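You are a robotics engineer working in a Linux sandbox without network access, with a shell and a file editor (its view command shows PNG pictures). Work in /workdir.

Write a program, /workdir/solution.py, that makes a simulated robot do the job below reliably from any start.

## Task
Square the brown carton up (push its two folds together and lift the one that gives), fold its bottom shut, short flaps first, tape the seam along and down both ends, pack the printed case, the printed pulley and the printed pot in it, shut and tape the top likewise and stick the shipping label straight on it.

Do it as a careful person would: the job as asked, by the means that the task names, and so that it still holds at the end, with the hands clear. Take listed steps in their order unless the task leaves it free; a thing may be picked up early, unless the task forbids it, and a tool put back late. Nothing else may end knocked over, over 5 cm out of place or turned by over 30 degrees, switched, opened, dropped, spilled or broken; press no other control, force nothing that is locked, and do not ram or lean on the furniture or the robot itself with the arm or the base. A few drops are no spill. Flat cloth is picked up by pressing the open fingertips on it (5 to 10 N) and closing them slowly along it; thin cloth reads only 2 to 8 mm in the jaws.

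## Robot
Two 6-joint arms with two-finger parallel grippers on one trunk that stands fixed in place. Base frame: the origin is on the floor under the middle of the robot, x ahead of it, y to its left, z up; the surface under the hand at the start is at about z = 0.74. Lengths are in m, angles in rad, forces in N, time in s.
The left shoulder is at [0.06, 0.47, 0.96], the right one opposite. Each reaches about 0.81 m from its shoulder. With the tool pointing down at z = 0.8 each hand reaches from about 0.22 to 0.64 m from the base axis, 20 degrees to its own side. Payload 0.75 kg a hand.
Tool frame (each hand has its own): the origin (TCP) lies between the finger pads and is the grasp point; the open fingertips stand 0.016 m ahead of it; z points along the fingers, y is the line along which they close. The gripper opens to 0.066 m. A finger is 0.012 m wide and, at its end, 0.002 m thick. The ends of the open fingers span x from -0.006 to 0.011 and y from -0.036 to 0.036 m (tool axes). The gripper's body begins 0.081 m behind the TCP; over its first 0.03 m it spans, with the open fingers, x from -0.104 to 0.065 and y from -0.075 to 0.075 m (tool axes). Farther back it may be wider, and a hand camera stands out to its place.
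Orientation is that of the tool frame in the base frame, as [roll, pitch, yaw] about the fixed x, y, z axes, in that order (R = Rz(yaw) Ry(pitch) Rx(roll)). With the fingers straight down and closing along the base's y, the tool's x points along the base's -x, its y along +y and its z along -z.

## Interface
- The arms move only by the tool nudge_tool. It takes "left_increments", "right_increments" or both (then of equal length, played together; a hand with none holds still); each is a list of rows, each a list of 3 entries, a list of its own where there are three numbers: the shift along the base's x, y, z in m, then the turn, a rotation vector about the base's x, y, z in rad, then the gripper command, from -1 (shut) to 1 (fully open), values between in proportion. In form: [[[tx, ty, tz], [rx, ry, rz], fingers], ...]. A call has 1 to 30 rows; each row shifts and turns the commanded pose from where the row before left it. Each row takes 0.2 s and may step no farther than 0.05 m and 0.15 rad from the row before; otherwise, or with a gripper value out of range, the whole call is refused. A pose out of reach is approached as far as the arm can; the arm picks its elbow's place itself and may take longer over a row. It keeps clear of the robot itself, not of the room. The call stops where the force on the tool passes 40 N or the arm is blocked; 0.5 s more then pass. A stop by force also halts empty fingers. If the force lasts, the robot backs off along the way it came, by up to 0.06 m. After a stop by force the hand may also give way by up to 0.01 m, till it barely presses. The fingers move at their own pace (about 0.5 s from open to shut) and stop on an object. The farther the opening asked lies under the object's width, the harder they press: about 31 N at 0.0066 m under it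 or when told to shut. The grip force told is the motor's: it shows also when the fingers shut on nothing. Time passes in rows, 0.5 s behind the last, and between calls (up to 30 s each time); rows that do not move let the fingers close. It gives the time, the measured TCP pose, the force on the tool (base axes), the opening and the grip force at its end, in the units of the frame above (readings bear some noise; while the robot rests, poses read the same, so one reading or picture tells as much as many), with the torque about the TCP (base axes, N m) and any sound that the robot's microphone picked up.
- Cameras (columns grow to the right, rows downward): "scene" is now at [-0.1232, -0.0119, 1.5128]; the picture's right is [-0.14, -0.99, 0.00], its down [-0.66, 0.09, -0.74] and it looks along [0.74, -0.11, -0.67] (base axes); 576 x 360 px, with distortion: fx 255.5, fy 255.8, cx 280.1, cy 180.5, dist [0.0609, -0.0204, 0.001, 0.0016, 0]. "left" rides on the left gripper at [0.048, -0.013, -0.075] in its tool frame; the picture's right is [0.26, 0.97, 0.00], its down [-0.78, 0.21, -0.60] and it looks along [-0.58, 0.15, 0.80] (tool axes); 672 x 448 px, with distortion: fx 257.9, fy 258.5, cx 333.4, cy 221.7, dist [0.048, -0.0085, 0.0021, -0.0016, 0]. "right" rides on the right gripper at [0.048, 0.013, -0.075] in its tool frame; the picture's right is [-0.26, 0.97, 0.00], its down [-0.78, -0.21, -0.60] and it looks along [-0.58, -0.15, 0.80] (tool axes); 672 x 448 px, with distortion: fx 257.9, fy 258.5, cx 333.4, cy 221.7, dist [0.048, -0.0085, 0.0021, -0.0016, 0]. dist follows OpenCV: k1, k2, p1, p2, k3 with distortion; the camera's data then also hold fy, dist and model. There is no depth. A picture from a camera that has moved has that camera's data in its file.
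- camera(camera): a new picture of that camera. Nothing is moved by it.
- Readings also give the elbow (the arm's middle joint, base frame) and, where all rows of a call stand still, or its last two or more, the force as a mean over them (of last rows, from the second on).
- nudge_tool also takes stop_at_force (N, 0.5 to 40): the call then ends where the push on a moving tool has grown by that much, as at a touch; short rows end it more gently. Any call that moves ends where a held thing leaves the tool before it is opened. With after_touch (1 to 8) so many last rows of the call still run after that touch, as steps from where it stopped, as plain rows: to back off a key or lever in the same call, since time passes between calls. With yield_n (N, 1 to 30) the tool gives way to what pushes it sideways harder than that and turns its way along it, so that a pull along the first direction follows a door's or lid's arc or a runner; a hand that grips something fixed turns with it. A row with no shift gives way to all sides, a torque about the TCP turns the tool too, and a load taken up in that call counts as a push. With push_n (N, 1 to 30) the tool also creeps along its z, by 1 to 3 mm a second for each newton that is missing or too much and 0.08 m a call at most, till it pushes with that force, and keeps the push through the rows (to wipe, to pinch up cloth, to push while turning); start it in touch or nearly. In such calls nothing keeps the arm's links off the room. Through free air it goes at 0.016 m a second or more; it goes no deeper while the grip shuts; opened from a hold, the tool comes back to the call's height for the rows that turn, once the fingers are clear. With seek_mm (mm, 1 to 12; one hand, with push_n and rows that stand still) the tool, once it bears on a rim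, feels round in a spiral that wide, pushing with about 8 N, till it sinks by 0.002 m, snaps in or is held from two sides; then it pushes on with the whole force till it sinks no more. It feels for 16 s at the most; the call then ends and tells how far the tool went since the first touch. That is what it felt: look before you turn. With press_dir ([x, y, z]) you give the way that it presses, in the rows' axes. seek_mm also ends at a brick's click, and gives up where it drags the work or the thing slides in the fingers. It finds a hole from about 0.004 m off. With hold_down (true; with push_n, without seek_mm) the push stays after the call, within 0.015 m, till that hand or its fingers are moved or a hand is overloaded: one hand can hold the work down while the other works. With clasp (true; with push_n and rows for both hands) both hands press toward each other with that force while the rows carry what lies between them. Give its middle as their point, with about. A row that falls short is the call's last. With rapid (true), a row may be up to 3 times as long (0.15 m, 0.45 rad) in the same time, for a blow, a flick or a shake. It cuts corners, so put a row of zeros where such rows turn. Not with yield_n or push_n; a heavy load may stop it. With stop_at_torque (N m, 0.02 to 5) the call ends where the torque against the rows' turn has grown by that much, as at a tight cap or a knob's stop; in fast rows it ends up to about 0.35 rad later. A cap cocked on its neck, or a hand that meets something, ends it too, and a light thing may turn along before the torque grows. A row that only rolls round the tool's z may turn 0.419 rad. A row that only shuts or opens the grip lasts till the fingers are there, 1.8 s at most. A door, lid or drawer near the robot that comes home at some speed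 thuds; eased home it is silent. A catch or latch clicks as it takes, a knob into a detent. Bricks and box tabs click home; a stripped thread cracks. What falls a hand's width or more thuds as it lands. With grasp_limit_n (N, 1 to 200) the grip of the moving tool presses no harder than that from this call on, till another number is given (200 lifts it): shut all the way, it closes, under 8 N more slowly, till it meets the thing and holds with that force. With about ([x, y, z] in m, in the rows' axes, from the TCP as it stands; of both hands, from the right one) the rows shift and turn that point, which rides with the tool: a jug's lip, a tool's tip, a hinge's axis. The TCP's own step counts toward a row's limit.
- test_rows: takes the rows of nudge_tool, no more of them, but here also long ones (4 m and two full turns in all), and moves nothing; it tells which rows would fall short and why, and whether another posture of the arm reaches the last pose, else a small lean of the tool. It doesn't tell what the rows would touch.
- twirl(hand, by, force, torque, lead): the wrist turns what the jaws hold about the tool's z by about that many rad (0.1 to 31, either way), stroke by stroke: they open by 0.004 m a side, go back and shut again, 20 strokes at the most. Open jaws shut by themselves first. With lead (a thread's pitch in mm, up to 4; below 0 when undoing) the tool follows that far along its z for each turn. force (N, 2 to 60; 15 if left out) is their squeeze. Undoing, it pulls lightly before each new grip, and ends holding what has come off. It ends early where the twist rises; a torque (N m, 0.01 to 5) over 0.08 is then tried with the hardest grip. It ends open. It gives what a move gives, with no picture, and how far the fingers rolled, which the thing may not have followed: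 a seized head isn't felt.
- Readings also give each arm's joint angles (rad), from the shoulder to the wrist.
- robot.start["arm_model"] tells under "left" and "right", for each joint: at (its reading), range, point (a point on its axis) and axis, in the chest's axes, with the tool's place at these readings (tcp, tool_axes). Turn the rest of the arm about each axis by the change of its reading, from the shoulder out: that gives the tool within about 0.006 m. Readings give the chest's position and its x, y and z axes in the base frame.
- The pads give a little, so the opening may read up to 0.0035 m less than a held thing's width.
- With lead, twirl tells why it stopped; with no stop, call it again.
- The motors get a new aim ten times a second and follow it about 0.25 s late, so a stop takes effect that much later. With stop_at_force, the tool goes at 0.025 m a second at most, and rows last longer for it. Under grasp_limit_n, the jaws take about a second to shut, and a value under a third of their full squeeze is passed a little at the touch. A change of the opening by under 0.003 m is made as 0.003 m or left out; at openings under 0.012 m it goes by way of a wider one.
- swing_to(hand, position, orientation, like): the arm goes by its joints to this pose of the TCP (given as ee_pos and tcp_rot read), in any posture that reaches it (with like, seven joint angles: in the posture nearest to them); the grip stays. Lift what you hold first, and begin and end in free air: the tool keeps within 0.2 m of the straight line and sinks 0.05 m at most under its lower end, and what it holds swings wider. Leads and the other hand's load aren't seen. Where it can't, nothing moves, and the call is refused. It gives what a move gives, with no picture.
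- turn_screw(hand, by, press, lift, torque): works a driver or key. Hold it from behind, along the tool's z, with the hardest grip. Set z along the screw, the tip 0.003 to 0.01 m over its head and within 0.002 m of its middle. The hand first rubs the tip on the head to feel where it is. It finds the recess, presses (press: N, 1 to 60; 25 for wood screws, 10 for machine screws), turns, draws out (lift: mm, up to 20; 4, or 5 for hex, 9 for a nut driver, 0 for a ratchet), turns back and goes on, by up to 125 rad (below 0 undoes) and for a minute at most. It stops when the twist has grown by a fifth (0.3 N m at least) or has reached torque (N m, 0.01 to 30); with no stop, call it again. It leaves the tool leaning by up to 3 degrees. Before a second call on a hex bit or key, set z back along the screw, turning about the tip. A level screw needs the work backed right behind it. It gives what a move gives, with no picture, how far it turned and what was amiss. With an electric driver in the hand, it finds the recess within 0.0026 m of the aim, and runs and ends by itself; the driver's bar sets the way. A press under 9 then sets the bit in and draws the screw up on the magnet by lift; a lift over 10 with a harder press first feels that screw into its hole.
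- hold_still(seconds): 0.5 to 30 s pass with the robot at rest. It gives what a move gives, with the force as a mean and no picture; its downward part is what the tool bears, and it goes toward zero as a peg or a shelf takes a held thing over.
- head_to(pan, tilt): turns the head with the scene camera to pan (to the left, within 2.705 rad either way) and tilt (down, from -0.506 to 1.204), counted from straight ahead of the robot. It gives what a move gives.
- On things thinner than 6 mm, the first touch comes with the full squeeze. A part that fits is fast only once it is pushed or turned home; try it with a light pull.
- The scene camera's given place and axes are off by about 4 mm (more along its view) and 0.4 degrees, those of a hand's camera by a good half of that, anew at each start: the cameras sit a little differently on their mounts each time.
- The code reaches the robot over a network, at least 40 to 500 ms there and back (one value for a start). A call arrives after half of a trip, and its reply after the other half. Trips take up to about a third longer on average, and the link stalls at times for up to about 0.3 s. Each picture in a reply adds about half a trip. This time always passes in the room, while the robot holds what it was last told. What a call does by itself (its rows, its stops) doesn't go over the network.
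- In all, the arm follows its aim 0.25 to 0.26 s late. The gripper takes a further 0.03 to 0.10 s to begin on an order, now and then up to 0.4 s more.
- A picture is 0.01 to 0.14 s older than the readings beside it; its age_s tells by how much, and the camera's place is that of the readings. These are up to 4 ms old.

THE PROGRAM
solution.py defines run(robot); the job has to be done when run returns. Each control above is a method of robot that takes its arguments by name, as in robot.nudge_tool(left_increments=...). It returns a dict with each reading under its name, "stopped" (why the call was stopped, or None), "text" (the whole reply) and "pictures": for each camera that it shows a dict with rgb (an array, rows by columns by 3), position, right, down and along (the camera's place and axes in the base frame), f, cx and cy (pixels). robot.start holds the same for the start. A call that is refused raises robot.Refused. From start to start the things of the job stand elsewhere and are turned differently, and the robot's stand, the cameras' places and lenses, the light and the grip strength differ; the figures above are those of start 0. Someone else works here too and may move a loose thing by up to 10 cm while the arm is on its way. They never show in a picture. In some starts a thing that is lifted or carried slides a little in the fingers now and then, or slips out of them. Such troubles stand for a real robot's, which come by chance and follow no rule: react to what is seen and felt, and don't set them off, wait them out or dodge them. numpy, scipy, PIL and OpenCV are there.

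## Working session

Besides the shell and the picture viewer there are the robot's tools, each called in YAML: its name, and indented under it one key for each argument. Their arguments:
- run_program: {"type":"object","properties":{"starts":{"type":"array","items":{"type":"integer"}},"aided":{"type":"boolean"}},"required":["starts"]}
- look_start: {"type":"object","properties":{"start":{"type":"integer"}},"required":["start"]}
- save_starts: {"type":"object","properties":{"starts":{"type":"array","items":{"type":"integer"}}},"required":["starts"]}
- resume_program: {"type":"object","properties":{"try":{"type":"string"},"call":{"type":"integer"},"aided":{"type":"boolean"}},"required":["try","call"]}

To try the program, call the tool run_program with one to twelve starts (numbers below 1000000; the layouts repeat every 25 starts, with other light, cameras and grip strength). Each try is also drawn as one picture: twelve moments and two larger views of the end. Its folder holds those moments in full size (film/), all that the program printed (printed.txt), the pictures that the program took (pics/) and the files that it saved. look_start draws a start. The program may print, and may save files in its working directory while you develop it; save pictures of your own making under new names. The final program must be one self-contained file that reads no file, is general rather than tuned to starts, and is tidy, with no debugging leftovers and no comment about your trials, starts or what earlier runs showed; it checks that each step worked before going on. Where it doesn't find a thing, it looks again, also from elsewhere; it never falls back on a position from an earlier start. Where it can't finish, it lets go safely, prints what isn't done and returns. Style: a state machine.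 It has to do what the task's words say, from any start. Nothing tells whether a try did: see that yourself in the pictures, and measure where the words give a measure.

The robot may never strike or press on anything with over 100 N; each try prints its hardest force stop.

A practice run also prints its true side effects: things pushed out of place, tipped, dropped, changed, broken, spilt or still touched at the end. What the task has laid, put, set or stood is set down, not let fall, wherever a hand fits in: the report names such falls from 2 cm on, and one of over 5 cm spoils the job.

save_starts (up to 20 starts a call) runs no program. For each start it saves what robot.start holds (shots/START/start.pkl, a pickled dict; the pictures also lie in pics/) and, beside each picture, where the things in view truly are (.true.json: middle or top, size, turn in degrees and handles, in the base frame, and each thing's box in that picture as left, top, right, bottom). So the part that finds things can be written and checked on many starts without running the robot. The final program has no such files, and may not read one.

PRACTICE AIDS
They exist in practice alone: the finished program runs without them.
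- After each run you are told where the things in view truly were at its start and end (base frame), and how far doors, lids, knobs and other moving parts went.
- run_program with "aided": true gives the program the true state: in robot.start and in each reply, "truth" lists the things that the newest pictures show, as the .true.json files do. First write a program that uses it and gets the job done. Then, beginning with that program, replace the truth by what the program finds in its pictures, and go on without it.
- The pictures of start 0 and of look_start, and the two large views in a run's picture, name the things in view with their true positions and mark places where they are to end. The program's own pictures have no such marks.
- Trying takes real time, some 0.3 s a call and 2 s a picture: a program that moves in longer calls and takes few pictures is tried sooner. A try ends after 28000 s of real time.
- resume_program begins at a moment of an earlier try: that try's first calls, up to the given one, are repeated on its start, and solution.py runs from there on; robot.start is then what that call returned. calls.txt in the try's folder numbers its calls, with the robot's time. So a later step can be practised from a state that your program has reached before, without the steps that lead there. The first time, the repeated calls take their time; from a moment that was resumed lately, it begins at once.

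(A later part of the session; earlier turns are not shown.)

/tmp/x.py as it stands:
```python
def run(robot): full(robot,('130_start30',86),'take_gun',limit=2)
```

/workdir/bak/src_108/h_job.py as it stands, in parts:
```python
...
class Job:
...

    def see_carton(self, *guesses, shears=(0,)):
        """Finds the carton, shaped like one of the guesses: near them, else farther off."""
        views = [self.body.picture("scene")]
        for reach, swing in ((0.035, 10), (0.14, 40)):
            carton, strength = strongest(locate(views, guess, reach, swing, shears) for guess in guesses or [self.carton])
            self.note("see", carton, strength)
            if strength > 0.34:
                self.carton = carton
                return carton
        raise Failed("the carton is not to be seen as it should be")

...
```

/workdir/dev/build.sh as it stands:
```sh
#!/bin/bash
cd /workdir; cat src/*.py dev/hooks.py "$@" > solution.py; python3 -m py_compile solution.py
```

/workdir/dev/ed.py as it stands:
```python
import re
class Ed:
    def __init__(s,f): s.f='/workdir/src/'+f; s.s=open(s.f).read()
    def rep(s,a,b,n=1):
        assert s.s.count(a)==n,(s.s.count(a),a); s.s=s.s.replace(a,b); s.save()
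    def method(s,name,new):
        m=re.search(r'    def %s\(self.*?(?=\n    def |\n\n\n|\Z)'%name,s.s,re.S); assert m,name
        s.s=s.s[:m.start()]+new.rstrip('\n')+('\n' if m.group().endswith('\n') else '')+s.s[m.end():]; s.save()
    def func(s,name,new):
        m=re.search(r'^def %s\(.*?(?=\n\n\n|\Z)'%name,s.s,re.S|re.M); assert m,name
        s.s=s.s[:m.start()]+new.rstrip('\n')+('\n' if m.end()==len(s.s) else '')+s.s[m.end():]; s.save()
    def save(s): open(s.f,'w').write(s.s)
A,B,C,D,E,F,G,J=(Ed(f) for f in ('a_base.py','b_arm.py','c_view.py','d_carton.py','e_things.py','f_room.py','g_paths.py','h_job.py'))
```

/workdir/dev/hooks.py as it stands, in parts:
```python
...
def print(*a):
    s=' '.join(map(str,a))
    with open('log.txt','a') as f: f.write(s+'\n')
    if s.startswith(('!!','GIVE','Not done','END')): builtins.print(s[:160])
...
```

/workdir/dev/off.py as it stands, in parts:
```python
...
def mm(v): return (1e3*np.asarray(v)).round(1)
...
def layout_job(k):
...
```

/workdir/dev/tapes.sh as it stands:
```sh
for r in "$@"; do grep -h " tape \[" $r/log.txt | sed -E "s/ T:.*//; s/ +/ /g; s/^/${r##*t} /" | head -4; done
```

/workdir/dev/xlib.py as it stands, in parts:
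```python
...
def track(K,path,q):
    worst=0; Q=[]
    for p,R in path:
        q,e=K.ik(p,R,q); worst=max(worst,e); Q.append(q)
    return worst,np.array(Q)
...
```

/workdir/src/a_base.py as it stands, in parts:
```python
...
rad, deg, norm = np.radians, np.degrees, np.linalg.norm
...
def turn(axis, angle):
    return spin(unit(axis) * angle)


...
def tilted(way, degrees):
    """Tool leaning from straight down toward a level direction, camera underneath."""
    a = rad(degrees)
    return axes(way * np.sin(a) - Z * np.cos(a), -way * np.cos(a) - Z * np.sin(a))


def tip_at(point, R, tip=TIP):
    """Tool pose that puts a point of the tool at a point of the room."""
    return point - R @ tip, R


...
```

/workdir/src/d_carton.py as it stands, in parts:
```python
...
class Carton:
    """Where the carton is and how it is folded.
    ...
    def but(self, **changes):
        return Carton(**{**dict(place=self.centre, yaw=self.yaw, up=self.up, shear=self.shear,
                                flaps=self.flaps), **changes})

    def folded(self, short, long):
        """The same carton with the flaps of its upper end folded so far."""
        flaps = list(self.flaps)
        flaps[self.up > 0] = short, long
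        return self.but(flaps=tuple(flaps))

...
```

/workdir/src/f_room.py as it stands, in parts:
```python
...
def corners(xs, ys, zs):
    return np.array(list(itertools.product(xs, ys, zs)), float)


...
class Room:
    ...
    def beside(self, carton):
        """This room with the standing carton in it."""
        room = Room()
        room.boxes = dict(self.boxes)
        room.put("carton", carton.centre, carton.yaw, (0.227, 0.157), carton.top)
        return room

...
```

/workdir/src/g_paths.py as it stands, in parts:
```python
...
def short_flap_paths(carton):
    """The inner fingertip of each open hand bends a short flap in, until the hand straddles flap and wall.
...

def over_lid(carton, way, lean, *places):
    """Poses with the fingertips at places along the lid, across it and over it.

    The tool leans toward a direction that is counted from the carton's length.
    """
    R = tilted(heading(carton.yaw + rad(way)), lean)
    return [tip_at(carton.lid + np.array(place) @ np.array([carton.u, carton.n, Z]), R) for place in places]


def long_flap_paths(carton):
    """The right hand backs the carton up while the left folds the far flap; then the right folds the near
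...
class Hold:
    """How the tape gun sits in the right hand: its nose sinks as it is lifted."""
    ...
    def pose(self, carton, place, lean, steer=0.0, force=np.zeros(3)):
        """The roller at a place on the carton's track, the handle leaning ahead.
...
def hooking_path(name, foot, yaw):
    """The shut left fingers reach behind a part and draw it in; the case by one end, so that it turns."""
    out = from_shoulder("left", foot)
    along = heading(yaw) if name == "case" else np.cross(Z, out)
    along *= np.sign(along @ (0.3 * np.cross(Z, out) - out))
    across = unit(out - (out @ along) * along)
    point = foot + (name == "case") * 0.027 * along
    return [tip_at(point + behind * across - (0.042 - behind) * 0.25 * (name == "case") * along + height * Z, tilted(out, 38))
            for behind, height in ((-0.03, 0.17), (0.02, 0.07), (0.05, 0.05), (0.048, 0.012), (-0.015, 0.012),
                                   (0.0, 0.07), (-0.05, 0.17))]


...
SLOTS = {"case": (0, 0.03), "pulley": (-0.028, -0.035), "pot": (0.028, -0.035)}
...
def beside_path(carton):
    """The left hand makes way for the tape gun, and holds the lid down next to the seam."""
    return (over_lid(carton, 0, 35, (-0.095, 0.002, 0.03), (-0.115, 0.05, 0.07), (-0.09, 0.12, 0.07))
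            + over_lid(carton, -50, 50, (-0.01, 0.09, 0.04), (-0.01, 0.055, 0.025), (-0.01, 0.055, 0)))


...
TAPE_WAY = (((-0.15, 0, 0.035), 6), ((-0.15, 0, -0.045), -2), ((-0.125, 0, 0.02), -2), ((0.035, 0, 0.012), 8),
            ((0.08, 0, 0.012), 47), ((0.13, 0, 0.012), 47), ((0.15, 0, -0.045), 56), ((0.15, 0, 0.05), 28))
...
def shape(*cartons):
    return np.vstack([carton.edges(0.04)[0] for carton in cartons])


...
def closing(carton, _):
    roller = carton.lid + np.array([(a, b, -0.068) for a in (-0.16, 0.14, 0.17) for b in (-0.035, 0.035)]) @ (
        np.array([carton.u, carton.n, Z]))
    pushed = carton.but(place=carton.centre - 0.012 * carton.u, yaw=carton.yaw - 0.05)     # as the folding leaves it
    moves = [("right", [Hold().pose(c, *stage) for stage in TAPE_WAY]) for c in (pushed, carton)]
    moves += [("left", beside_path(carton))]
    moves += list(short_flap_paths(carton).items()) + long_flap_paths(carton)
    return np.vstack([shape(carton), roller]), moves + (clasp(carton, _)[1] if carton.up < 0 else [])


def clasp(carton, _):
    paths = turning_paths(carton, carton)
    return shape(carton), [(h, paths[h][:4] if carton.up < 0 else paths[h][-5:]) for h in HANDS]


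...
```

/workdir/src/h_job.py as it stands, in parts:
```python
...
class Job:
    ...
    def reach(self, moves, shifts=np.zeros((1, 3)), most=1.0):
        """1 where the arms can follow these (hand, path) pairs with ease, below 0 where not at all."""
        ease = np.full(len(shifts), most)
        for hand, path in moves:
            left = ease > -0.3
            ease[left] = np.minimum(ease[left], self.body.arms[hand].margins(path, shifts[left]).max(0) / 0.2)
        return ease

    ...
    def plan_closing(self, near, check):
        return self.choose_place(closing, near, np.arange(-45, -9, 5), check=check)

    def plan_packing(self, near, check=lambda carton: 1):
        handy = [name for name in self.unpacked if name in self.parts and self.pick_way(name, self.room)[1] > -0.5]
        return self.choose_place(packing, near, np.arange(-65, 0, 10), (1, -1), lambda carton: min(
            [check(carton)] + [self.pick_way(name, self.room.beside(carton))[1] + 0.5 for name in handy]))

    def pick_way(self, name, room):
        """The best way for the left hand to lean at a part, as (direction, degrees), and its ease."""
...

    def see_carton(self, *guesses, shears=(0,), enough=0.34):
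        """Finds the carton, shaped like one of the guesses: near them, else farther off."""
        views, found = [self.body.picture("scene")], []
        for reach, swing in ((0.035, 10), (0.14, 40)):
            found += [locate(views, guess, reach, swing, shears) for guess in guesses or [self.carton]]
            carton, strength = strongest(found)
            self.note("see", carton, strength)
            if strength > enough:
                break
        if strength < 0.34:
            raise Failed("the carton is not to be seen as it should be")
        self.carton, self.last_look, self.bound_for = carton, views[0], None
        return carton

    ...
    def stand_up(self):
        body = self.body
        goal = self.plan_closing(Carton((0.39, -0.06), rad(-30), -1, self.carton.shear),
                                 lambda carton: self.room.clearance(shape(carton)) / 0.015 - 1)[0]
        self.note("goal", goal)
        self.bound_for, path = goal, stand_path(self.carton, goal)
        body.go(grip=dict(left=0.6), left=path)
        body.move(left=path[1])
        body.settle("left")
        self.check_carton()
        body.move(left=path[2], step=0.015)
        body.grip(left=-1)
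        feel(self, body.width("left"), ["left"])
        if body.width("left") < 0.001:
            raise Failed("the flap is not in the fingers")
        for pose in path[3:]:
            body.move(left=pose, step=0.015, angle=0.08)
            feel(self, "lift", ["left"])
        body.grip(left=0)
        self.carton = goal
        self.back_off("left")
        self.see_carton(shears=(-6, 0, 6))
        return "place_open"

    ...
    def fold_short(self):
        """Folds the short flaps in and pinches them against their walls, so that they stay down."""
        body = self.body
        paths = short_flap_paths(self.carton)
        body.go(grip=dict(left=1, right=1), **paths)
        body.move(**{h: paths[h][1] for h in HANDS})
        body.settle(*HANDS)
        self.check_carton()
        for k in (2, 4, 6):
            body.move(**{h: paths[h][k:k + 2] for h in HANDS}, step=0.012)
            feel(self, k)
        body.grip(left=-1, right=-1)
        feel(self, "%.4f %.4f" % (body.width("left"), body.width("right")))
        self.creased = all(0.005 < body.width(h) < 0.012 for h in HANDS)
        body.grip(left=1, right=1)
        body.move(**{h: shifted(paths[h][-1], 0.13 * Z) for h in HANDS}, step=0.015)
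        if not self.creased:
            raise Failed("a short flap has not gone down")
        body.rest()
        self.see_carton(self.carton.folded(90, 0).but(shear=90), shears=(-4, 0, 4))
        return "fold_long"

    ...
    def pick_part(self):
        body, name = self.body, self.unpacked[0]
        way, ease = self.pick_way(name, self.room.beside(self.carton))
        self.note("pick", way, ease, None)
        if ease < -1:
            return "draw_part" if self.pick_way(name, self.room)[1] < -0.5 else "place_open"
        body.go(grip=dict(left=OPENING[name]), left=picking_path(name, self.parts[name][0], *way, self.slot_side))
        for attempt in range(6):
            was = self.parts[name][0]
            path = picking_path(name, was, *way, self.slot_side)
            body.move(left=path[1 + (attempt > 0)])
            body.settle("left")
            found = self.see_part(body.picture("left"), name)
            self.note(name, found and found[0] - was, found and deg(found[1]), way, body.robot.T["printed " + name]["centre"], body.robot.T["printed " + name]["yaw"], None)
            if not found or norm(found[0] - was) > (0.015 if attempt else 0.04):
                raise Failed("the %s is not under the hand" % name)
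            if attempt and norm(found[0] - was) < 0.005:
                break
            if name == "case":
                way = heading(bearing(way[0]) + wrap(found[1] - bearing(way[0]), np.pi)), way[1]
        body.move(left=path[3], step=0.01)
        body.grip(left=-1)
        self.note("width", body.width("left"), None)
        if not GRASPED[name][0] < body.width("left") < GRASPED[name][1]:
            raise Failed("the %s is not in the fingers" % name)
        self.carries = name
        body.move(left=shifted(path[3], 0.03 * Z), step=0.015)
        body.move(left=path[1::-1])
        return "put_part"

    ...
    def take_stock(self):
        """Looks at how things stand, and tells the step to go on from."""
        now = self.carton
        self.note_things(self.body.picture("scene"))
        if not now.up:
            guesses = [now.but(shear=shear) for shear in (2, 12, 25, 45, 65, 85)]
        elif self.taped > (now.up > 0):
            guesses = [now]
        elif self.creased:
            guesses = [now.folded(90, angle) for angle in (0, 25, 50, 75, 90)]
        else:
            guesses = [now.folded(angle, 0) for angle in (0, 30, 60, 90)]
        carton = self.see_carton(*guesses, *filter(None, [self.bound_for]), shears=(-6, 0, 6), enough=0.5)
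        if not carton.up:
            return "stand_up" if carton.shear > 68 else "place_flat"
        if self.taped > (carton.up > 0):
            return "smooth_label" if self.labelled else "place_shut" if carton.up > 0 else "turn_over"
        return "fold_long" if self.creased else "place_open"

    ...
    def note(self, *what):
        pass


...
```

```bash
cd /workdir; python3 - <<'E'
exec(open('/workdir/dev/ed.py').read())
G.rep('''    point = foot + (name == "case") * 0.027 * along
    return [tip_at(point + behind * across - (0.042 - behind) * 0.25 * (name == "case") * along + height * Z, tilted(out, 38))
''','''    end = 0.027 * (name == "case") * along
    return [tip_at(foot + (0.6 + 9 * behind) * end + behind * across + height * Z, tilted(out, 42))
''')
J.rep('''        way, ease = self.pick_way(name, self.room.beside(self.carton))
        self.note("pick", way, ease, None)
        if ease < -1:
            return "draw_part" if self.pick_way(name, self.room)[1] < -0.5 else "place_open"
''','''        if self.pick_way(name, self.room)[1] < -0.6:
            return "draw_part"
        way, ease = self.pick_way(name, self.room.beside(self.carton))
        self.note("pick", way, ease, None)
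        if ease < -1:
            return "place_open"
''')
J.rep("self.pick_way(name, self.room)[1] > -0.5]","self.pick_way(name, self.room)[1] > -0.6]")
E
cat > /tmp/t.py <<'E'
exec(open('/workdir/dev/off.py').read())
for k in range(25):
    j=layout_job(k); o=''
    for n in SLOTS: o+=' %.1f'%j.pick_way(n,j.room)[1]; j.room.boxes.pop(n)
    print(k,o,end=' |')
j=layout_job(15); p=hooking_path('case',*j.parts['case']); print(j.reach([('left',p)]),[mm(a[0]) for a in p])
E
OMP_NUM_THREADS=1 python3 /tmp/t.py; echo 'def run(robot): full(robot,limit=5)' > /tmp/x.py; dev/build.sh /tmp/x.py
```

```text
0  1.0 1.0 1.0 |1  1.0 1.0 1.0 |2  1.0 1.0 0.6 |3  1.0 1.0 1.0 |4  1.0 1.0 0.7 |5  1.0 1.0 1.0 |6  1.0 1.0 1.0 |7  1.0 1.0 1.0 |8  0.9 1.0 1.0 |9  0.7 1.0 1.0 |10  1.0 1.0 1.0 |11  1.0 1.0 1.0 |12  0.8 1.0 1.0 |13  1.0 1.0 1.0 |14  1.0 1.0 1.0 |15  -5.7 1.0 1.0 |16  1.0 1.0 1.0 |17  1.0 1.0 1.0 |18  1.0 1.0 1.0 |19  1.0 1.0 1.0 |20  0.7 1.0 1.0 |21  1.0 1.0 1.0 |22  1.0 1.0 1.0 |23  1.0 1.0 1.0 |24  1.0 1.0 1.0 |[0.12] [array([658.7, 237.8, 933.6]), array([709.5, 229.5, 833.6]), array([739.9, 224.5, 813.6]), array([737.9, 224.8, 775.6]), array([673.9, 235.3, 775.6]), array([689.2, 232.8, 833.6]), array([638.4, 241.2, 933.6])]
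```

run_program:
  starts: [40,32,33,34,35,36]
  aided: true

```text
start 40: the program ran to its end; ended at 588 s after 374 calls; force stops 0; side effects: none; picture: runs/132_start40/film.png
truly, at the start (base frame, m): brown carton middle [0.497, -0.025, 0.742], turned -89.0 degrees; printed case middle [0.69, 0.215, 0.763], turned 67.0 degrees; brown carton inside top [0.453, -0.026, 0.818], turned -89.0 degrees; printed pulley middle [0.607, 0.261, 0.764], turned 61.0 degrees; printed pot middle [0.524, 0.308, 0.769], turned 61.0 degrees; shipping label middle [0.704, -0.215, 0.815], turned -90.0 degrees; brown carton back bottom flap middle [0.41, -0.176, 0.751], turned to 0.0 degrees (shut 90.0, open 0.0); brown carton front bottom flap middle [0.408, -0.026, 0.742], turned to 0.0 degrees (shut 90.0, open 0.0); brown carton left bottom flap middle [0.412, 0.009, 0.748], turned to 0.0 degrees (shut 90.0, open 0.0); brown carton back wall middle [0.499, -0.175, 0.751], turned to 178.0 degrees (shut 90.0, open 0.0); brown carton left wall middle [0.497, 0.01, 0.748], turned to 2.0 degrees (shut 90.0, open 0.0); brown carton back top flap middle [0.588, -0.174, 0.751], turned to 0.0 degrees (shut 90.0, open 0.0); parts board middle [0.607, 0.261, 0.744], turned 61.0 degrees; brown carton front top flap middle [0.586, -0.024, 0.742], turned to 0.0 degrees (shut 90.0, open 0.0); brown carton left top flap middle [0.582, 0.011, 0.748], turned to 0.0 degrees (shut 90.0, open 0.0); red tape gun middle [0.545, -0.374, 0.769], turned 0.0 degrees
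truly, at the end (base frame, m): brown carton middle [0.412, 0.011, 0.792], turned 164.0 degrees; printed case middle [0.69, 0.215, 0.763], turned 67.0 degrees; printed pulley middle [0.607, 0.261, 0.764], turned 61.0 degrees; printed pot middle [0.524, 0.308, 0.769], turned 61.0 degrees; shipping label middle [0.704, -0.215, 0.815], turned -90.0 degrees; parts board middle [0.607, 0.261, 0.744], turned 61.0 degrees; leaflet middle [0.945, 0.085, 0.873], turned -90.0 degrees; brown carton left wall middle [0.539, 0.056, 0.792], turned to 88.6 degrees (shut 90.0, open 0.0); brown carton left top flap middle [0.539, 0.056, 0.877], turned to -0.0 degrees (shut 90.0, open 0.0); brown carton back wall middle [0.451, 0.16, 0.792], turned to 91.4 degrees (shut 90.0, open 0.0); brown carton back top flap middle [0.451, 0.161, 0.881], turned to -1.1 degrees (shut 90.0, open 0.0); brown carton left bottom flap middle [0.502, 0.065, 0.747], turned to 91.8 degrees (shut 90.0, open 0.0); brown carton back bottom flap middle [0.441, 0.124, 0.742], turned to 90.3 degrees (shut 90.0, open 0.0); brown carton front bottom flap middle [0.423, 0.048, 0.742], turned to 90.4 degrees (shut 90.0, open 0.0); brown carton front top flap middle [0.412, 0.011, 0.881], turned to -0.2 degrees (shut 90.0, open 0.0); brown carton right wall middle [0.324, 0.116, 0.792], turned to 88.6 degrees (shut 90.0, open 0.0)
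truly, parts that move: brown carton back bottom flap turns from 90 (shut) to 0 (open) degrees: 0 at the start, -6.4 to 90.7 on the way, 90.3 at the end; brown carton front bottom flap turns from 90 (shut) to 0 (open) degrees: 0 at the start, -1.5 to 90.9 on the way, 90.4 at the end; brown carton left bottom flap turns from 90 (shut) to 0 (open) degrees: 0 at the start, 0 to 172 on the way, 91.8 at the end; brown carton back wall turns from 90 (shut) to 0 (open) degrees: 178 at the start, 45 to 178 on the way, 91.4 at the end; brown carton left wall turns from 90 (shut) to 0 (open) degrees: 2 at the start, 2 to 135 on the way, 88.6 at the end; brown carton back top flap turns from 90 (shut) to 0 (open) degrees: 0 at the start, -1.1 to 3.4 on the way, -1.1 at the end; brown carton front top flap turns from 90 (shut) to 0 (open) degrees: 0 at the start, -1.4 to 3.4 on the way, -0.2 at the end; brown carton left top flap turns from 90 (shut) to 0 (open) degrees: 0 at the start, 0 to 0 on the way, -0 at the end
!! FAILED 302 draw_part the case is not under the hand
!! FAILED 318 draw_part the case is not under the hand
!! FAILED 332 draw_part the case is not under the hand
!! FAILED 346 draw_part the case is not under the hand
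!! FAILED 360 draw_part the case is not under the hand
!! FAILED 374 draw_part the case is not under the hand
GIVE UP recover
END None

start 32: the program ran to its end; ended at 744 s after 469 calls; force stops 0; side effects: carton back bottom is still touched; carton front bottom is still touched; picture: runs/132_start32/film.png
truly, at the start (base frame, m): printed case middle [0.617, 0.389, 0.763], turned 178.0 degrees; brown carton inside top [0.419, -0.081, 0.818], turned -96.0 degrees; printed pulley middle [0.604, 0.295, 0.764], turned 172.0 degrees; printed pot middle [0.591, 0.201, 0.769], turned 172.0 degrees; shipping label middle [0.611, -0.298, 0.815], turned -94.0 degrees; brown carton back bottom flap middle [0.358, -0.225, 0.751], turned to 0.0 degrees (shut 90.0, open 0.0); brown carton front bottom flap middle [0.375, -0.076, 0.742], turned to 0.0 degrees (shut 90.0, open 0.0); brown carton left bottom flap middle [0.383, -0.042, 0.748], turned to 0.0 degrees (shut 90.0, open 0.0); brown carton back wall middle [0.446, -0.235, 0.751], turned to 178.0 degrees (shut 90.0, open 0.0); brown carton left wall middle [0.467, -0.051, 0.748], turned to 2.0 degrees (shut 90.0, open 0.0); brown carton left top flap middle [0.552, -0.061, 0.748], turned to 0.0 degrees (shut 90.0, open 0.0); brown carton back top flap middle [0.535, -0.245, 0.751], turned to 0.0 degrees (shut 90.0, open 0.0); brown carton front top flap middle [0.552, -0.096, 0.742], turned to 0.0 degrees (shut 90.0, open 0.0)
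truly, at the end (base frame, m): brown carton middle [0.328, -0.126, 0.866], turned -39.0 degrees; printed case middle [0.617, 0.389, 0.763], turned 178.0 degrees; brown carton inside top [0.376, -0.066, 0.911], turned -39.0 degrees; printed pulley middle [0.604, 0.295, 0.764], turned 172.0 degrees; printed pot middle [0.591, 0.201, 0.769], turned 172.0 degrees; shipping label middle [0.611, -0.298, 0.815], turned -94.0 degrees; brown carton left bottom flap middle [0.321, -0.023, 0.912], turned to 91.2 degrees (shut 90.0, open 0.0); brown carton left wall middle [0.292, 0.003, 0.866], turned to 87.7 degrees (shut 90.0, open 0.0); brown carton front bottom flap middle [0.352, -0.096, 0.917], turned to 90.4 degrees (shut 90.0, open 0.0); brown carton back bottom flap middle [0.405, -0.04, 0.917], turned to 90.3 degrees (shut 90.0, open 0.0); brown carton back wall middle [0.43, -0.011, 0.866], turned to 92.3 degrees (shut 90.0, open 0.0); brown carton left top flap middle [0.292, 0.003, 0.781], turned to 0.0 degrees (shut 90.0, open 0.0); brown carton right bottom flap middle [0.437, -0.114, 0.912], turned to 91.0 degrees (shut 90.0, open 0.0); brown carton front top flap middle [0.329, -0.125, 0.778], turned to 1.8 degrees (shut 90.0, open 0.0); brown carton right wall middle [0.465, -0.139, 0.866], turned to 87.7 degrees (shut 90.0, open 0.0); brown carton right top flap middle [0.465, -0.139, 0.782], turned to 0.0 degrees (shut 90.0, open 0.0)
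truly, parts that move: brown carton back bottom flap turns from 90 (shut) to 0 (open) degrees: 0 at the start, -7.6 to 90.4 on the way, 90.3 at the end; brown carton front bottom flap turns from 90 (shut) to 0 (open) degrees: 0 at the start, -1.8 to 90.4 on the way, 90.4 at the end; brown carton left bottom flap turns from 90 (shut) to 0 (open) degrees: 0 at the start, 0 to 172 on the way, 91.2 at the end; brown carton back wall turns from 90 (shut) to 0 (open) degrees: 178 at the start, 45 to 178 on the way, 92.3 at the end; brown carton left wall turns from 90 (shut) to 0 (open) degrees: 2 at the start, 2 to 135 on the way, 87.7 at the end; brown carton left top flap turns from 90 (shut) to 0 (open) degrees: 0 at the start, 0 to 0 on the way, 0 at the end; brown carton back top flap turns from 90 (shut) to 0 (open) degrees: 0 at the start, -1.7 to 4.1 on the way, -0 at the end; brown carton front top flap turns from 90 (shut) to 0 (open) degrees: 0 at the start, -1.4 to 5.1 on the way, 1.8 at the end
!! FAILED 198 tape_second_half the right arm cannot follow its path
!! FAILED 313 tape_second_half the right arm cannot follow its path
!! FAILED 429 tape_second_half the right arm cannot follow its path
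GIVE UP take_gun
END None

start 33: the program ran to its end; ended at 940 s after 568 calls; force stops 0; side effects: none; picture: runs/132_start33/film.png
truly, at the start (base frame, m): brown carton middle [0.448, -0.03, 0.742], turned -89.0 degrees; printed case middle [0.431, 0.183, 0.763], turned -50.0 degrees; brown carton inside top [0.403, -0.03, 0.818], turned -89.0 degrees; printed pulley middle [0.51, 0.235, 0.764], turned -56.0 degrees; printed pot middle [0.589, 0.288, 0.769], turned -56.0 degrees; shipping label middle [0.626, -0.307, 0.815], turned -112.0 degrees; brown carton back bottom flap middle [0.361, -0.181, 0.751], turned to 0.0 degrees (shut 90.0, open 0.0); brown carton back wall middle [0.45, -0.179, 0.751], turned to 178.0 degrees (shut 90.0, open 0.0); brown carton front bottom flap middle [0.359, -0.031, 0.742], turned to 0.0 degrees (shut 90.0, open 0.0); brown carton back top flap middle [0.538, -0.178, 0.751], turned to 0.0 degrees (shut 90.0, open 0.0); brown carton left bottom flap middle [0.363, 0.005, 0.748], turned to 0.0 degrees (shut 90.0, open 0.0); brown carton left wall middle [0.447, 0.006, 0.748], turned to 2.0 degrees (shut 90.0, open 0.0); brown carton front top flap middle [0.537, -0.028, 0.742], turned to 0.0 degrees (shut 90.0, open 0.0); brown carton left top flap middle [0.532, 0.007, 0.748], turned to 0.0 degrees (shut 90.0, open 0.0); parts board middle [0.51, 0.235, 0.744], turned -56.0 degrees; label feeder middle [0.65, -0.317, 0.777], turned -112.0 degrees
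truly, at the end (base frame, m): brown carton middle [0.367, -0.143, 0.792], turned 160.0 degrees; shipping label middle [0.374, -0.098, 0.846], turned -108.0 degrees; red tape gun middle [0.463, -0.507, 0.769], turned 8.0 degrees
truly, parts that move: brown carton back bottom flap turns from 90 (shut) to 0 (open) degrees: 0 at the start, -8 to 90.5 on the way, 90.1 at the end; brown carton back wall turns from 90 (shut) to 0 (open) degrees: 178 at the start, 45 to 178 on the way, 91.8 at the end; brown carton front bottom flap turns from 90 (shut) to 0 (open) degrees: 0 at the start, -1.5 to 90.5 on the way, 90.1 at the end; brown carton back top flap turns from 90 (shut) to 0 (open) degrees: 0 at the start, 0 to 90.5 on the way, 90.3 at the end; brown carton left bottom flap turns from 90 (shut) to 0 (open) degrees: 0 at the start, 0 to 172 on the way, 89.8 at the end; brown carton left wall turns from 90 (shut) to 0 (open) degrees: 2 at the start, 2 to 135 on the way, 88.2 at the end; brown carton front top flap turns from 90 (shut) to 0 (open) degrees: 0 at the start, -1.5 to 90.5 on the way, 90.2 at the end; brown carton left top flap turns from 90 (shut) to 0 (open) degrees: 0 at the start, 0 to 172 on the way, 94.1 at the end
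END None

start 34: the program ran to its end; ended at 1030 s after 565 calls; force stops 0; side effects: none; picture: runs/132_start34/film.png
truly, at the start (base frame, m): brown carton middle [0.394, -0.103, 0.742], turned -89.0 degrees; printed case middle [0.413, 0.246, 0.763], turned -13.0 degrees; brown carton inside top [0.35, -0.104, 0.818], turned -89.0 degrees; printed pulley middle [0.444, 0.335, 0.764], turned -19.0 degrees; printed pot middle [0.474, 0.425, 0.769], turned -19.0 degrees; shipping label middle [0.663, -0.28, 0.815], turned -104.0 degrees; brown carton left bottom flap middle [0.309, -0.069, 0.748], turned to 0.0 degrees (shut 90.0, open 0.0); brown carton front bottom flap middle [0.305, -0.104, 0.742], turned to 0.0 degrees (shut 90.0, open 0.0); brown carton left wall middle [0.394, -0.068, 0.748], turned to 2.0 degrees (shut 90.0, open 0.0); brown carton back bottom flap middle [0.307, -0.254, 0.751], turned to 0.0 degrees (shut 90.0, open 0.0); parts board middle [0.444, 0.335, 0.744], turned -19.0 degrees; brown carton back wall middle [0.396, -0.253, 0.751], turned to 178.0 degrees (shut 90.0, open 0.0); brown carton left top flap middle [0.479, -0.067, 0.748], turned to 0.0 degrees (shut 90.0, open 0.0); brown carton front top flap middle [0.483, -0.102, 0.742], turned to 0.0 degrees (shut 90.0, open 0.0); brown carton back top flap middle [0.485, -0.252, 0.751], turned to 0.0 degrees (shut 90.0, open 0.0)
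truly, at the end (base frame, m): brown carton middle [0.39, -0.116, 0.792], turned 151.0 degrees; shipping label middle [0.397, -0.065, 0.845], turned -120.0 degrees; red tape gun middle [0.49, -0.452, 0.769], turned 9.0 degrees; parts board middle [0.444, 0.335, 0.744], turned -19.0 degrees
truly, parts that move: brown carton left bottom flap turns from 90 (shut) to 0 (open) degrees: 0 at the start, 0 to 172 on the way, 89.9 at the end; brown carton front bottom flap turns from 90 (shut) to 0 (open) degrees: 0 at the start, -1.5 to 90.6 on the way, 90.2 at the end; brown carton left wall turns from 90 (shut) to 0 (open) degrees: 2 at the start, 2 to 135.1 on the way, 87.4 at the end; brown carton back bottom flap turns from 90 (shut) to 0 (open) degrees: 0 at the start, -8 to 90.5 on the way, 90.1 at the end; brown carton back wall turns from 90 (shut) to 0 (open) degrees: 178 at the start, 45 to 178 on the way, 92.6 at the end; brown carton left top flap turns from 90 (shut) to 0 (open) degrees: 0 at the start, 0 to 172 on the way, 96.1 at the end; brown carton front top flap turns from 90 (shut) to 0 (open) degrees: 0 at the start, -1 to 90.5 on the way, 90.5 at the end; brown carton back top flap turns from 90 (shut) to 0 (open) degrees: 0 at the start, -0.6 to 90.5 on the way, 90.2 at the end
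!! FAILED 59 stand_up the left arm cannot reach there
END None

start 35: the program ran to its end; ended at 886 s after 579 calls; force stops 0; side effects: none; picture: runs/132_start35/film.png
truly, at the start (base frame, m): brown carton middle [0.49, -0.045, 0.742], turned -98.0 degrees; printed case middle [0.5, 0.238, 0.763], turned 17.0 degrees; brown carton inside top [0.446, -0.039, 0.818], turned -98.0 degrees; printed pulley middle [0.482, 0.331, 0.764], turned 11.0 degrees; printed pot middle [0.463, 0.424, 0.769], turned 11.0 degrees; shipping label middle [0.656, -0.228, 0.815], turned -115.0 degrees; brown carton back bottom flap middle [0.381, -0.181, 0.751], turned to 0.0 degrees (shut 90.0, open 0.0); brown carton front bottom flap middle [0.402, -0.032, 0.742], turned to 0.0 degrees (shut 90.0, open 0.0); brown carton left bottom flap middle [0.411, 0.002, 0.748], turned to 0.0 degrees (shut 90.0, open 0.0); brown carton back wall middle [0.469, -0.193, 0.751], turned to 178.0 degrees (shut 90.0, open 0.0); brown carton left wall middle [0.495, -0.01, 0.748], turned to 2.0 degrees (shut 90.0, open 0.0); brown carton back top flap middle [0.557, -0.206, 0.751], turned to 0.0 degrees (shut 90.0, open 0.0); brown carton front top flap middle [0.578, -0.057, 0.742], turned to 0.0 degrees (shut 90.0, open 0.0); brown carton left top flap middle [0.579, -0.022, 0.748], turned to 0.0 degrees (shut 90.0, open 0.0); parts board middle [0.482, 0.331, 0.744], turned 11.0 degrees; red tape gun middle [0.471, -0.435, 0.769], turned 6.0 degrees
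truly, at the end (base frame, m): brown carton middle [0.392, -0.076, 0.792], turned 152.0 degrees; shipping label middle [0.395, -0.028, 0.845], turned -118.0 degrees; red tape gun middle [0.473, -0.43, 0.769], turned 12.0 degrees
truly, parts that move: brown carton back bottom flap turns from 90 (shut) to 0 (open) degrees: 0 at the start, -9.4 to 90.6 on the way, 90.1 at the end; brown carton front bottom flap turns from 90 (shut) to 0 (open) degrees: 0 at the start, -0.4 to 90.8 on the way, 90.3 at the end; brown carton left bottom flap turns from 90 (shut) to 0 (open) degrees: 0 at the start, 0 to 172 on the way, 91.9 at the end; brown carton back wall turns from 90 (shut) to 0 (open) degrees: 178 at the start, 45 to 178 on the way, 92.6 at the end; brown carton left wall turns from 90 (shut) to 0 (open) degrees: 2 at the start, 2 to 135 on the way, 87.4 at the end; brown carton back top flap turns from 90 (shut) to 0 (open) degrees: 0 at the start, 0 to 90.4 on the way, 90.2 at the end; brown carton front top flap turns from 90 (shut) to 0 (open) degrees: 0 at the start, -1.4 to 90.4 on the way, 90.1 at the end; brown carton left top flap turns from 90 (shut) to 0 (open) degrees: 0 at the start, 0 to 172 on the way, 95.4 at the end
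END None

start 36: the program ran to its end; ended at 864 s after 541 calls; force stops 3, the hardest at 40 N; side effects: none; picture: runs/132_start36/film.png
truly, at the start (base frame, m): brown carton middle [0.369, -0.047, 0.742], turned -83.0 degrees; printed case middle [0.399, 0.246, 0.763], turned -71.0 degrees; brown carton inside top [0.325, -0.052, 0.818], turned -83.0 degrees; printed pulley middle [0.491, 0.268, 0.764], turned -77.0 degrees; printed pot middle [0.583, 0.29, 0.769], turned -77.0 degrees; shipping label middle [0.557, -0.312, 0.815], turned -107.0 degrees; brown carton left bottom flap middle [0.281, -0.023, 0.748], turned to 0.0 degrees (shut 90.0, open 0.0); brown carton front bottom flap middle [0.281, -0.058, 0.742], turned to 0.0 degrees (shut 90.0, open 0.0); parts board middle [0.491, 0.268, 0.744], turned -77.0 degrees; brown carton left wall middle [0.365, -0.012, 0.748], turned to 2.0 degrees (shut 90.0, open 0.0); brown carton back bottom flap middle [0.301, -0.207, 0.751], turned to 0.0 degrees (shut 90.0, open 0.0); brown carton back wall middle [0.389, -0.195, 0.751], turned to 178.0 degrees (shut 90.0, open 0.0); brown carton left top flap middle [0.449, -0.001, 0.748], turned to 0.0 degrees (shut 90.0, open 0.0); brown carton front top flap middle [0.458, -0.035, 0.742], turned to 0.0 degrees (shut 90.0, open 0.0); brown carton back top flap middle [0.477, -0.184, 0.751], turned to 0.0 degrees (shut 90.0, open 0.0)
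truly, at the end (base frame, m): brown carton middle [0.395, -0.151, 0.792], turned 149.0 degrees; shipping label middle [0.407, -0.101, 0.845], turned -122.0 degrees; red tape gun middle [0.439, -0.515, 0.769], turned 4.0 degrees
truly, parts that move: brown carton left bottom flap turns from 90 (shut) to 0 (open) degrees: 0 at the start, 0 to 172 on the way, 89.8 at the end; brown carton front bottom flap turns from 90 (shut) to 0 (open) degrees: 0 at the start, -1.5 to 90.5 on the way, 90.1 at the end; brown carton left wall turns from 90 (shut) to 0 (open) degrees: 2 at the start, 2 to 135 on the way, 87.9 at the end; brown carton back bottom flap turns from 90 (shut) to 0 (open) degrees: 0 at the start, -7.1 to 90.5 on the way, 90.1 at the end; brown carton back wall turns from 90 (shut) to 0 (open) degrees: 178 at the start, 45 to 178 on the way, 92.1 at the end; brown carton left top flap turns from 90 (shut) to 0 (open) degrees: 0 at the start, 0 to 172 on the way, 95.2 at the end; brown carton front top flap turns from 90 (shut) to 0 (open) degrees: 0 at the start, -1.9 to 90.5 on the way, 90.5 at the end; brown carton back top flap turns from 90 (shut) to 0 (open) degrees: 0 at the start, -1 to 90.5 on the way, 90.3 at the end
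END None
```

```bash
cd /workdir; for r in 40 32 33 34 35 36; do dev/tapes.sh runs/132_start$r; done; for s in 40 32 33 34 35 36; do echo "-- $s"; grep " goal C\| seam " runs/132_start$s/log.txt | sed 's/ T:.*//' | cut -c1-50 | tr '\n' '|'; echo; done; sed -n '/seek_part/,$p' runs/132_start40/log.txt | head -14 | cut -c1-150; grep "label \[" runs/132_start3*/log.txt | cut -c6-150; grep "stopped in" runs/132_start36/log.txt | cut -c1-100;  grep "^==" runs/132_start36/log.txt | awk '{printf "%s %s; ", $2,$4}'
```

```text
40 #245 tape [15 14 15 14 13 13] 0.178 18 [17 16 14 14 13 13] 
32 #219 tape [15 14 13 14 15 14] 0.162 17 [ -3 -9 -12 -14 -14 -14] 
32 #334 tape [13 12 12 13] 0.16 22 [ -7 -12 -14 -15] 
32 #450 tape [10 10 10 12] 0.162 21 [ -5 -11 -13 -13] 
33 #228 tape [12 12 14 14 14 14] 0.182 19 [15 15 13 13 12 11] 
33 #532 tape [10 7 6 7 7 6] 0.165 0 [17 17 15 15 15 15] 
34 #236 tape [14 14 14 15 14 14] 0.16 20 [14 14 12 12 13 12] 
34 #518 tape [12 10 9 9 11 10] 0.163 22 [11 11 11 9 8 9] 
35 #247 tape [12 12 13 14 15 15] 0.17 9 [15 17 13 11 11 11] 
35 #531 tape [17 11 10 10 10 8] 0.164 5 [18 16 15 14 15 15] 
36 #237 tape [11 11 11 12 12 13] 0.169 20 [10 11 10 9 9 9] 
36 #507 tape [ 9 8 7 8 9 10] 0.178 15 [11 11 10 10 10 9] 
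-- 40
#29 goal C[490 -90]y-95s2 0.1 -0.0113 |#67 goal C[410 -80]y-30s78 |#89 goal C[410 -80]y-31s80 0.0238 |#121 seam C[410 -80]y-42s88 0.402 |#245 goal C[440 -80]y-10s88 |#256 goal C[438 -82]y-10s88 |#256 goal C[440  60]y-15s92 |#284 goal C[430  90]y-17s88 1 |#311 goal C[433  88]y-18s88 1 |#327 goal C[433  88]y-18s88 1 |#341 goal C[433  88]y-17s89 1 |#355 goal C[434  88]y-18s88 1 |#369 goal C[434  88]y-17s89 1 |
-- 32
#29 goal C[ 390 -200]y-95s2 0.07 0.277 |#39 goal C[ 400 -189]y-93s2 0.07 1 |#68 goal C[370 -70]y-30s82 |#90 goal C[376 -64]y-30s79 0.798 |#120 seam C[368 -63]y-40s88 0.37 |#238 seam C[368 -66]y-41s88 0.18 |#353 seam C[374 -69]y-41s88 0.184 |#469 seam C[376 -70]y-40s88 0.181 |
-- 33
#29 goal C[ 449 -107]y-89s2 0.1 0.166 |#56 goal C[370 -80]y-30s82 |#76 goal C[374 -79]y-31s80 0.783 |#110 seam C[371 -82]y-38s90 0.395 |#228 goal C[ 380 -100]y-25s90 |#239 goal C[377 -95]y-27s90 |#239 goal C[350 -70]y-20s90 |#268 goal C[340  30]y-21s84 1 |#349 goal C[430 -90]y-25s84 1 |#361 goal C[430 -90]y-25s83 1 |#372 goal C[430 -90]y-25s86 1 |#418 seam C[426 -86]y-22s87 0.373 |#532 goal C[432 -86]y-19s87 ((25, 1), 18) |
-- 34
#29 goal C[ 396 -176]y-89s2 0.1 0.801 |#59 goal C[370 -70]y-30s68 |#68 goal C[360 -60]y-25s82 |#89 goal C[370 -55]y-25s80 0.691 |#123 seam C[367 -59]y-32s90 0.356 |#236 goal C[370 -60]y-25s90 |#247 goal C[372 -59]y-26s90 |#247 goal C[400  40]y-30s90 |#278 goal C[401  41]y-31s87 0.858 |#357 goal C[440 -90]y-30s87 1 |#404 seam C[441 -92]y-30s90 0.373 |#518 goal C[420 -40]y-30s90 ((15, 1), 18) |
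-- 35
#29 goal C[ 450 -110]y-98s2 0.1 0.091 |#69 goal C[390 -70]y-30s78 |#89 goal C[395 -71]y-30s76 0.573 |#124 seam C[393 -78]y-40s86 0.399 |#247 goal C[400 -75]y-20s86 |#256 goal C[404 -72]y-24s86 |#256 goal C[400 -10]y-25s94 |#286 goal C[400  70]y-25s88 1 |#369 goal C[420 -70]y-27s88 1 |#414 seam C[412 -69]y-29s88 0.365 |#531 goal C[420   0]y-30s88 ((25, 1), 18) |
-- 36
#29 goal C[ 360 -110]y-107s2 0.1 1 |#66 goal C[360 -70]y-25s82 |#86 goal C[368 -67]y-27s78 1 |#117 seam C[368 -62]y-37s90 0.402 |#237 goal C[367 -58]y-25s90 |#247 goal C[373 -60]y-27s90 |#247 goal C[390  30]y-30s90 |#276 goal C[395  30]y-32s86 0.64 |#347 goal C[440 -90]y-30s86 1 |#394 seam C[439 -84]y-31s90 0.404 |#507 goal C[440 -81]y-31s90 ((25, 1), 18) |
== #297 t=474 seek_part
== #298 t=474 pick_part
== #298 t=474 draw_part
!! FAILED 302 draw_part the case is not under the hand
== #302 t=480 recover
== #309 t=492 take_stock
#310 feeder [ 707 -219  815] 1.05 None 
#311 see C[433  88]y-18s88 0.555  T:[431  87 792] y165 s90 u_z0.00 v_z1.00
== #311 t=492 place_open
#311 goal C[433  88]y-18s88 1  T:[431  87 792] y165 s90 u_z0.00 v_z1.00
== #311 t=492 seek_part
== #312 t=492 pick_part
== #312 t=492 draw_part
!! FAILED 318 draw_part the case is not under the hand
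132_start33/log.txt:#535 label [ 627 -313  815] -23 0.848 1.3 T[ 626 -307  815]y-112t0 None 
132_start33/log.txt:#568 label [-6 -3  0] -1 0.602 T[374 -98 846]y-108t0 
132_start34/log.txt:#532 label [ 664 -275  815] -14 0.632 0.981 T[ 663 -280  815]y-104t0 None 
132_start34/log.txt:#565 label [-8 -1  0] -2 0.598 T[397 -65 845]y-120t0 
132_start35/log.txt:#545 label [ 659 -223  815] -25 0.652 1.23 T[ 656 -228  815]y-115t0 None 
132_start35/log.txt:#579 label [-9 -1  0] 0 0.646 T[395 -28 845]y-118t0 
132_start36/log.txt:#510 label [ 562 -311  815] -17 0.799 1.57 T[ 557 -312  815]y-107t0 None 
132_start36/log.txt:#541 label [-3  1  0] -1 0.61 T[ 407 -101  845]y-122t0 
  #200>> stopped in row 1 (right hand): the force on the tool passed its limit at 40 N (the readings
  #201>> stopped in row 3 (right hand): the force on the tool passed its limit at 40 N (the readings
  #212>> stopped in row 6 (right hand): the force on the tool passed its limit at 40 N (the readings
#29 place_flat; #38 open_up; #66 stand_up; #86 place_open; #86 fold_short; #100 fold_long; #117 take_gun; #136 aim_gun; #141 tape_first_half; #185 tape_second_half; #215 put_gun; #230 check_tape; #237 turn_over; #247 turn_over; #276 place_open; #276 seek_part; #277 pick_part; #289 put_part; #297 check_part; #302 seek_part; #303 pick_part; #312 put_part; #318 check_part; #322 seek_part; #323 pick_part; #337 put_part; #343 check_part; #347 place_open; #361 fold_short; #375 fold_long; #394 take_gun; #413 aim_gun; #418 tape_first_half; #459 tape_second_half; #487 put_gun; #501 check_tape; #507 place_shut; #507 take_label; #517 lay_label; #535 smooth_label; #541 None; 
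```

```bash
cd /workdir; python3 - <<'E'
from PIL import Image
import glob
f=[x for x in sorted(glob.glob('runs/132_start40/*_l.png')) if 295<int(x[-9:-6])<305]; print(f)
Image.open(f[0]).save('/tmp/m.png')
E
```

```text
['runs/132_start40/302_l.png']
```

View /tmp/m.png

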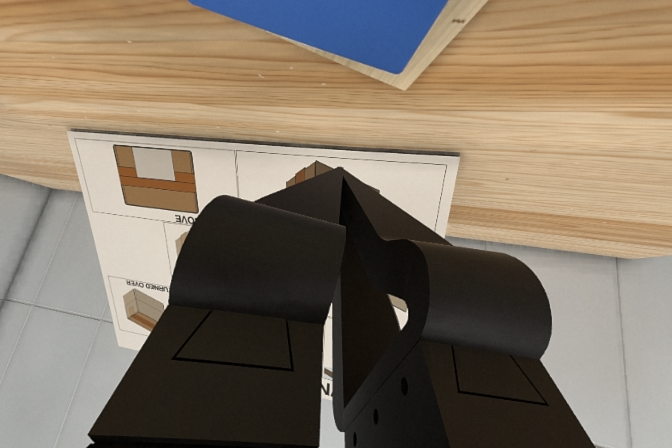

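```bash
cd /workdir; sed -n '/^#5[0-9] /p;/^#6[0-8] /p;/FAILED/p' runs/132_start34/log.txt | cut -c1-170;  sed -n '/^== #349 /,/^== #383 /p' runs/132_start33/log.txt | cut -c1-170 | head -20; python3 - <<'E'
exec(open('/workdir/dev/ed.py').read())
G.rep('''    roller = carton.lid + np.array([(a, b, -0.068) for a in (-0.16, 0.14, 0.17) for b in (-0.035, 0.035)]) @ (
        np.array([carton.u, carton.n, Z]))
    pushed = carton.but(place=carton.centre - 0.012 * carton.u, yaw=carton.yaw - 0.05)     # as the folding leaves it
    moves = [("right", [Hold().pose(c, *stage) for stage in TAPE_WAY]) for c in (pushed, carton)]
    moves += [("left", beside_path(carton))]
    moves += list(short_flap_paths(carton).items()) + long_flap_paths(carton)
    return np.vstack([shape(carton), roller]), moves + (clasp(carton, _)[1] if carton.up < 0 else [])
''','''    square = squared(carton)
    pushed = square.but(place=square.centre - 0.012 * square.u, yaw=square.yaw - 0.05)      # folding may leave it so
    roller = square.lid + corners((-0.14, -0.17, 0.16), (-0.035, 0.035), [-0.068]) @ square.track.T
    moves = [("right", [Hold().pose(c, *stage) for stage in TAPE_WAY]) for c in (pushed, square)]
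    moves += [("left", beside_path(square)), *short_flap_paths(carton).items(), *long_flap_paths(square)]
    return np.vstack([shape(carton, square), roller]), moves + (clasp(square, _)[1] if carton.up < 0 else [])
''')
G.rep('''def over_lid(''','''def squared(carton):
    """The standing carton with its short flaps folded: it is mostly the long walls that turn."""
    return carton.but(yaw=carton.yaw + 0.7 * carton.up * rad(90 - carton.shear), shear=90)


def over_lid(''')
J.rep("self.see_carton(self.carton.folded(90, 0).but(shear=90), shears=(-4, 0, 4))","self.see_carton(squared(self.carton).folded(90, 0), shears=(-4, 0, 4))")
J.rep("np.arange(-45, -9, 5), check=check)","np.arange(-40, -4, 5), check=check)")
J.rep("goal = self.plan_closing(Carton((0.39, -0.06), rad(-30), -1, self.carton.shear),","goal = self.plan_closing(Carton((0.39, -0.06), rad(-20), -1, self.carton.shear),")
G.rep("for behind, height in ((-0.03, 0.17), (0.02, 0.07), (0.05, 0.05),","for behind, height in ((-0.05, 0.17), (-0.04, 0.09), (0.05, 0.055),")
E
OMP_NUM_THREADS=1 python3 dev/plans.py 15 5 10 7 2 9
```

```text
#50 65 l:lag[ 6  4 -1] F[-1 17  7] r:lag[ 1 -1  6] F[-3 -9  5]  T:[ 399 -198  813] y-89 s64 u_z-0.01 v_z-0.00
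#51 85 l:lag[ 9  5 -1] F[ 2 12  5] r:lag[ 3 -1  9] F[ -9 -10  20]  T:[ 401 -198  821] y-89 s84 u_z-0.03 v_z-0.00
#52 away l:lag[ 0  1 -5] F[ 8 -8 -6] r:lag[ 3  0 10] F[-8 -9 19]  T:[ 400 -198  818] y-89 s83 u_z0.00 v_z0.00
#53 100 r:lag[ 3  2 12] F[-5 -5 18]  T:[ 400 -178  818] y-89 s98 u_z-0.00 v_z0.00
#54 115 r:lag[ 0  9 10] F[-3  0 13]  T:[ 399 -157  810] y-89 s117 u_z-0.00 v_z0.01
#55 125 r:lag[-4  0 -3] F[-8 -7  2]  T:[ 393 -163  797] y-90 s135 u_z-0.00 v_z-0.00
#56 135 r:lag[ 4 -2 13] F[-13 -18  25]  T:[ 400 -145  796] y-89 s135 u_z-0.00 v_z-0.00
#57 off r:lag[-2 -2 -4] F[-1  0 -6]  T:[ 397 -251  818] y-90 s83 u_z0.00 v_z0.00
#59 see C[ 404 -234]y-88s68 0.42  T:[ 397 -252  819] y-90 s83 u_z-0.00 v_z0.00
#59 goal C[370 -70]y-30s68  T:[ 397 -252  819] y-90 s83 u_z-0.00 v_z0.00
!! FAILED 59 stand_up the left arm cannot reach there
#67 feeder [ 671 -279  815] 0.98 None 
#68 see C[ 397 -250]y-90s82 0.602  T:[ 397 -252  819] y-90 s83 u_z-0.00 v_z0.00
#68 goal C[360 -60]y-25s82  T:[ 397 -252  819] y-90 s83 u_z-0.00 v_z0.00
== #349 t=571 place_open
#349 goal C[430 -90]y-25s84 1 
#353 check 0.976  T:[338  32 792] y163 s88 u_z0.00 v_z1.00 B?/90/90/90
#361 see C[426 -79]y-21s83 0.544 
== #361 t=594 place_open
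#361 goal C[430 -90]y-25s83 1 
#364 check 0.979  T:[431 -76 792] y159 s88 u_z0.00 v_z1.00 B90/90/90/90
#372 see C[429 -76]y-19s86 0.569 
== #372 t=615 place_open
#372 goal C[430 -90]y-25s86 1 
#377 check 0.986  T:[432 -74 792] y161 s88 u_z0.00 v_z1.00 B90/90/90/90
#385 see C[430 -82]y-22s89 0.523 
== #385 t=638 fold_short
#391 check 0.922  T:[432 -81 792] y158 s88 u_z-0.00 v_z1.00 B90/90/90/?
#392 2 l:lag[-5  0  4] F[-10  19   0] r:lag[ 5 -5  9] F[-15 -11   0]  T:[429 -79 792] y157 s88 u_z0.00 v_z1.00 B90/90/90/90 T26/28/-1/1
#393 4 l:lag[ 2 -2  9] F[ 2 -6  7] r:lag[1 0 7] F[4 2 7]  T:[429 -79 792] y157 s88 u_z0.00 v_z1.00 B90/90/90/90 T84/79/-1/1
#394 6 l:lag[4 0 6] F[ 3 -3  7] r:lag[1 2 8] F[-16  -8   5]  T:[429 -79 792] y158 s88 u_z0.00 v_z1.00 B90/90/90/90 T124/118/-1/1
#395 0.0073 0.0073 l:lag[ 0 -2  3] F[  4 -10  11] r:lag[ 6 -3  4] F[-8 -6  3]  T:[430 -84 792] y157 s88 u_z0.00 v_z1.00 B90/90/90/90 T172/172/-1/1
#399 see C[427 -85]y-22s87 0.594 
== #399 t=666 fold_long
15 d 47,-10,-89:-0.1  | 40,-7,-25:-0.2   1.0 g-0.0 | 43,7,-30:1.0     1.0   | t 44,-9,-30:1.0    g0.4 | d 44,-5,-30:1.0    1.0 11s
 5 d 38,0,-95:-0.1    | 36,-7,-20:0.7    1.0 g0.8 | 36,8,-30:1.0     1.0   | t 36,-1,-25:0.3    g1.0 | d 45,8,-25:1.0     1.0 7s
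10 d 45,-11,-98:0.1   | 39,-8,-25:0.4    0.8 g0.3 | 40,6,-30:1.0     1.0 t | t 43,-9,-25:1.0    g0.3 | d 46,-1,-25:1.0    1.0 11s
 7 d 38,-20,-97:0.2   | 36,-7,-20:0.8    1.0 g0.8 | 37,8,-30:1.0     1.0   | t 43,-9,-25:1.0    g1.3 |   43,-9,-25:0.9    1.0 10s
 2   47,-5,-107:0.4   | 39,-8,-25:0.4    0.1 g0.3 | 40,5,-30:1.0     1.0   | t 43,-9,-25:1.0    g0.3 |   43,-9,-25:0.9    1.0 6s
 9   40,-18,-89:0.8   | 36,-7,-20:0.8    0.4 g0.3 | 37,7,-30:1.0     1.0   | t 44,-9,-30:1.0    g0.3 | d 43,-7,-30:1.0    1.0 4s
```

```bash
cd /workdir; python3 - <<'E'
exec(open('/workdir/dev/ed.py').read())
J.rep("def see_carton(self, *guesses, shears=(0,), enough=0.34):","def see_carton(self, *guesses, shears=(0,)):")
J.rep("if strength > enough:","if strength > 0.5:")
J.rep(", shears=(-6, 0, 6), enough=0.5)",", shears=(-6, 0, 6))")
E
dev/build.sh /tmp/x.py
```

```text
(no output)
```

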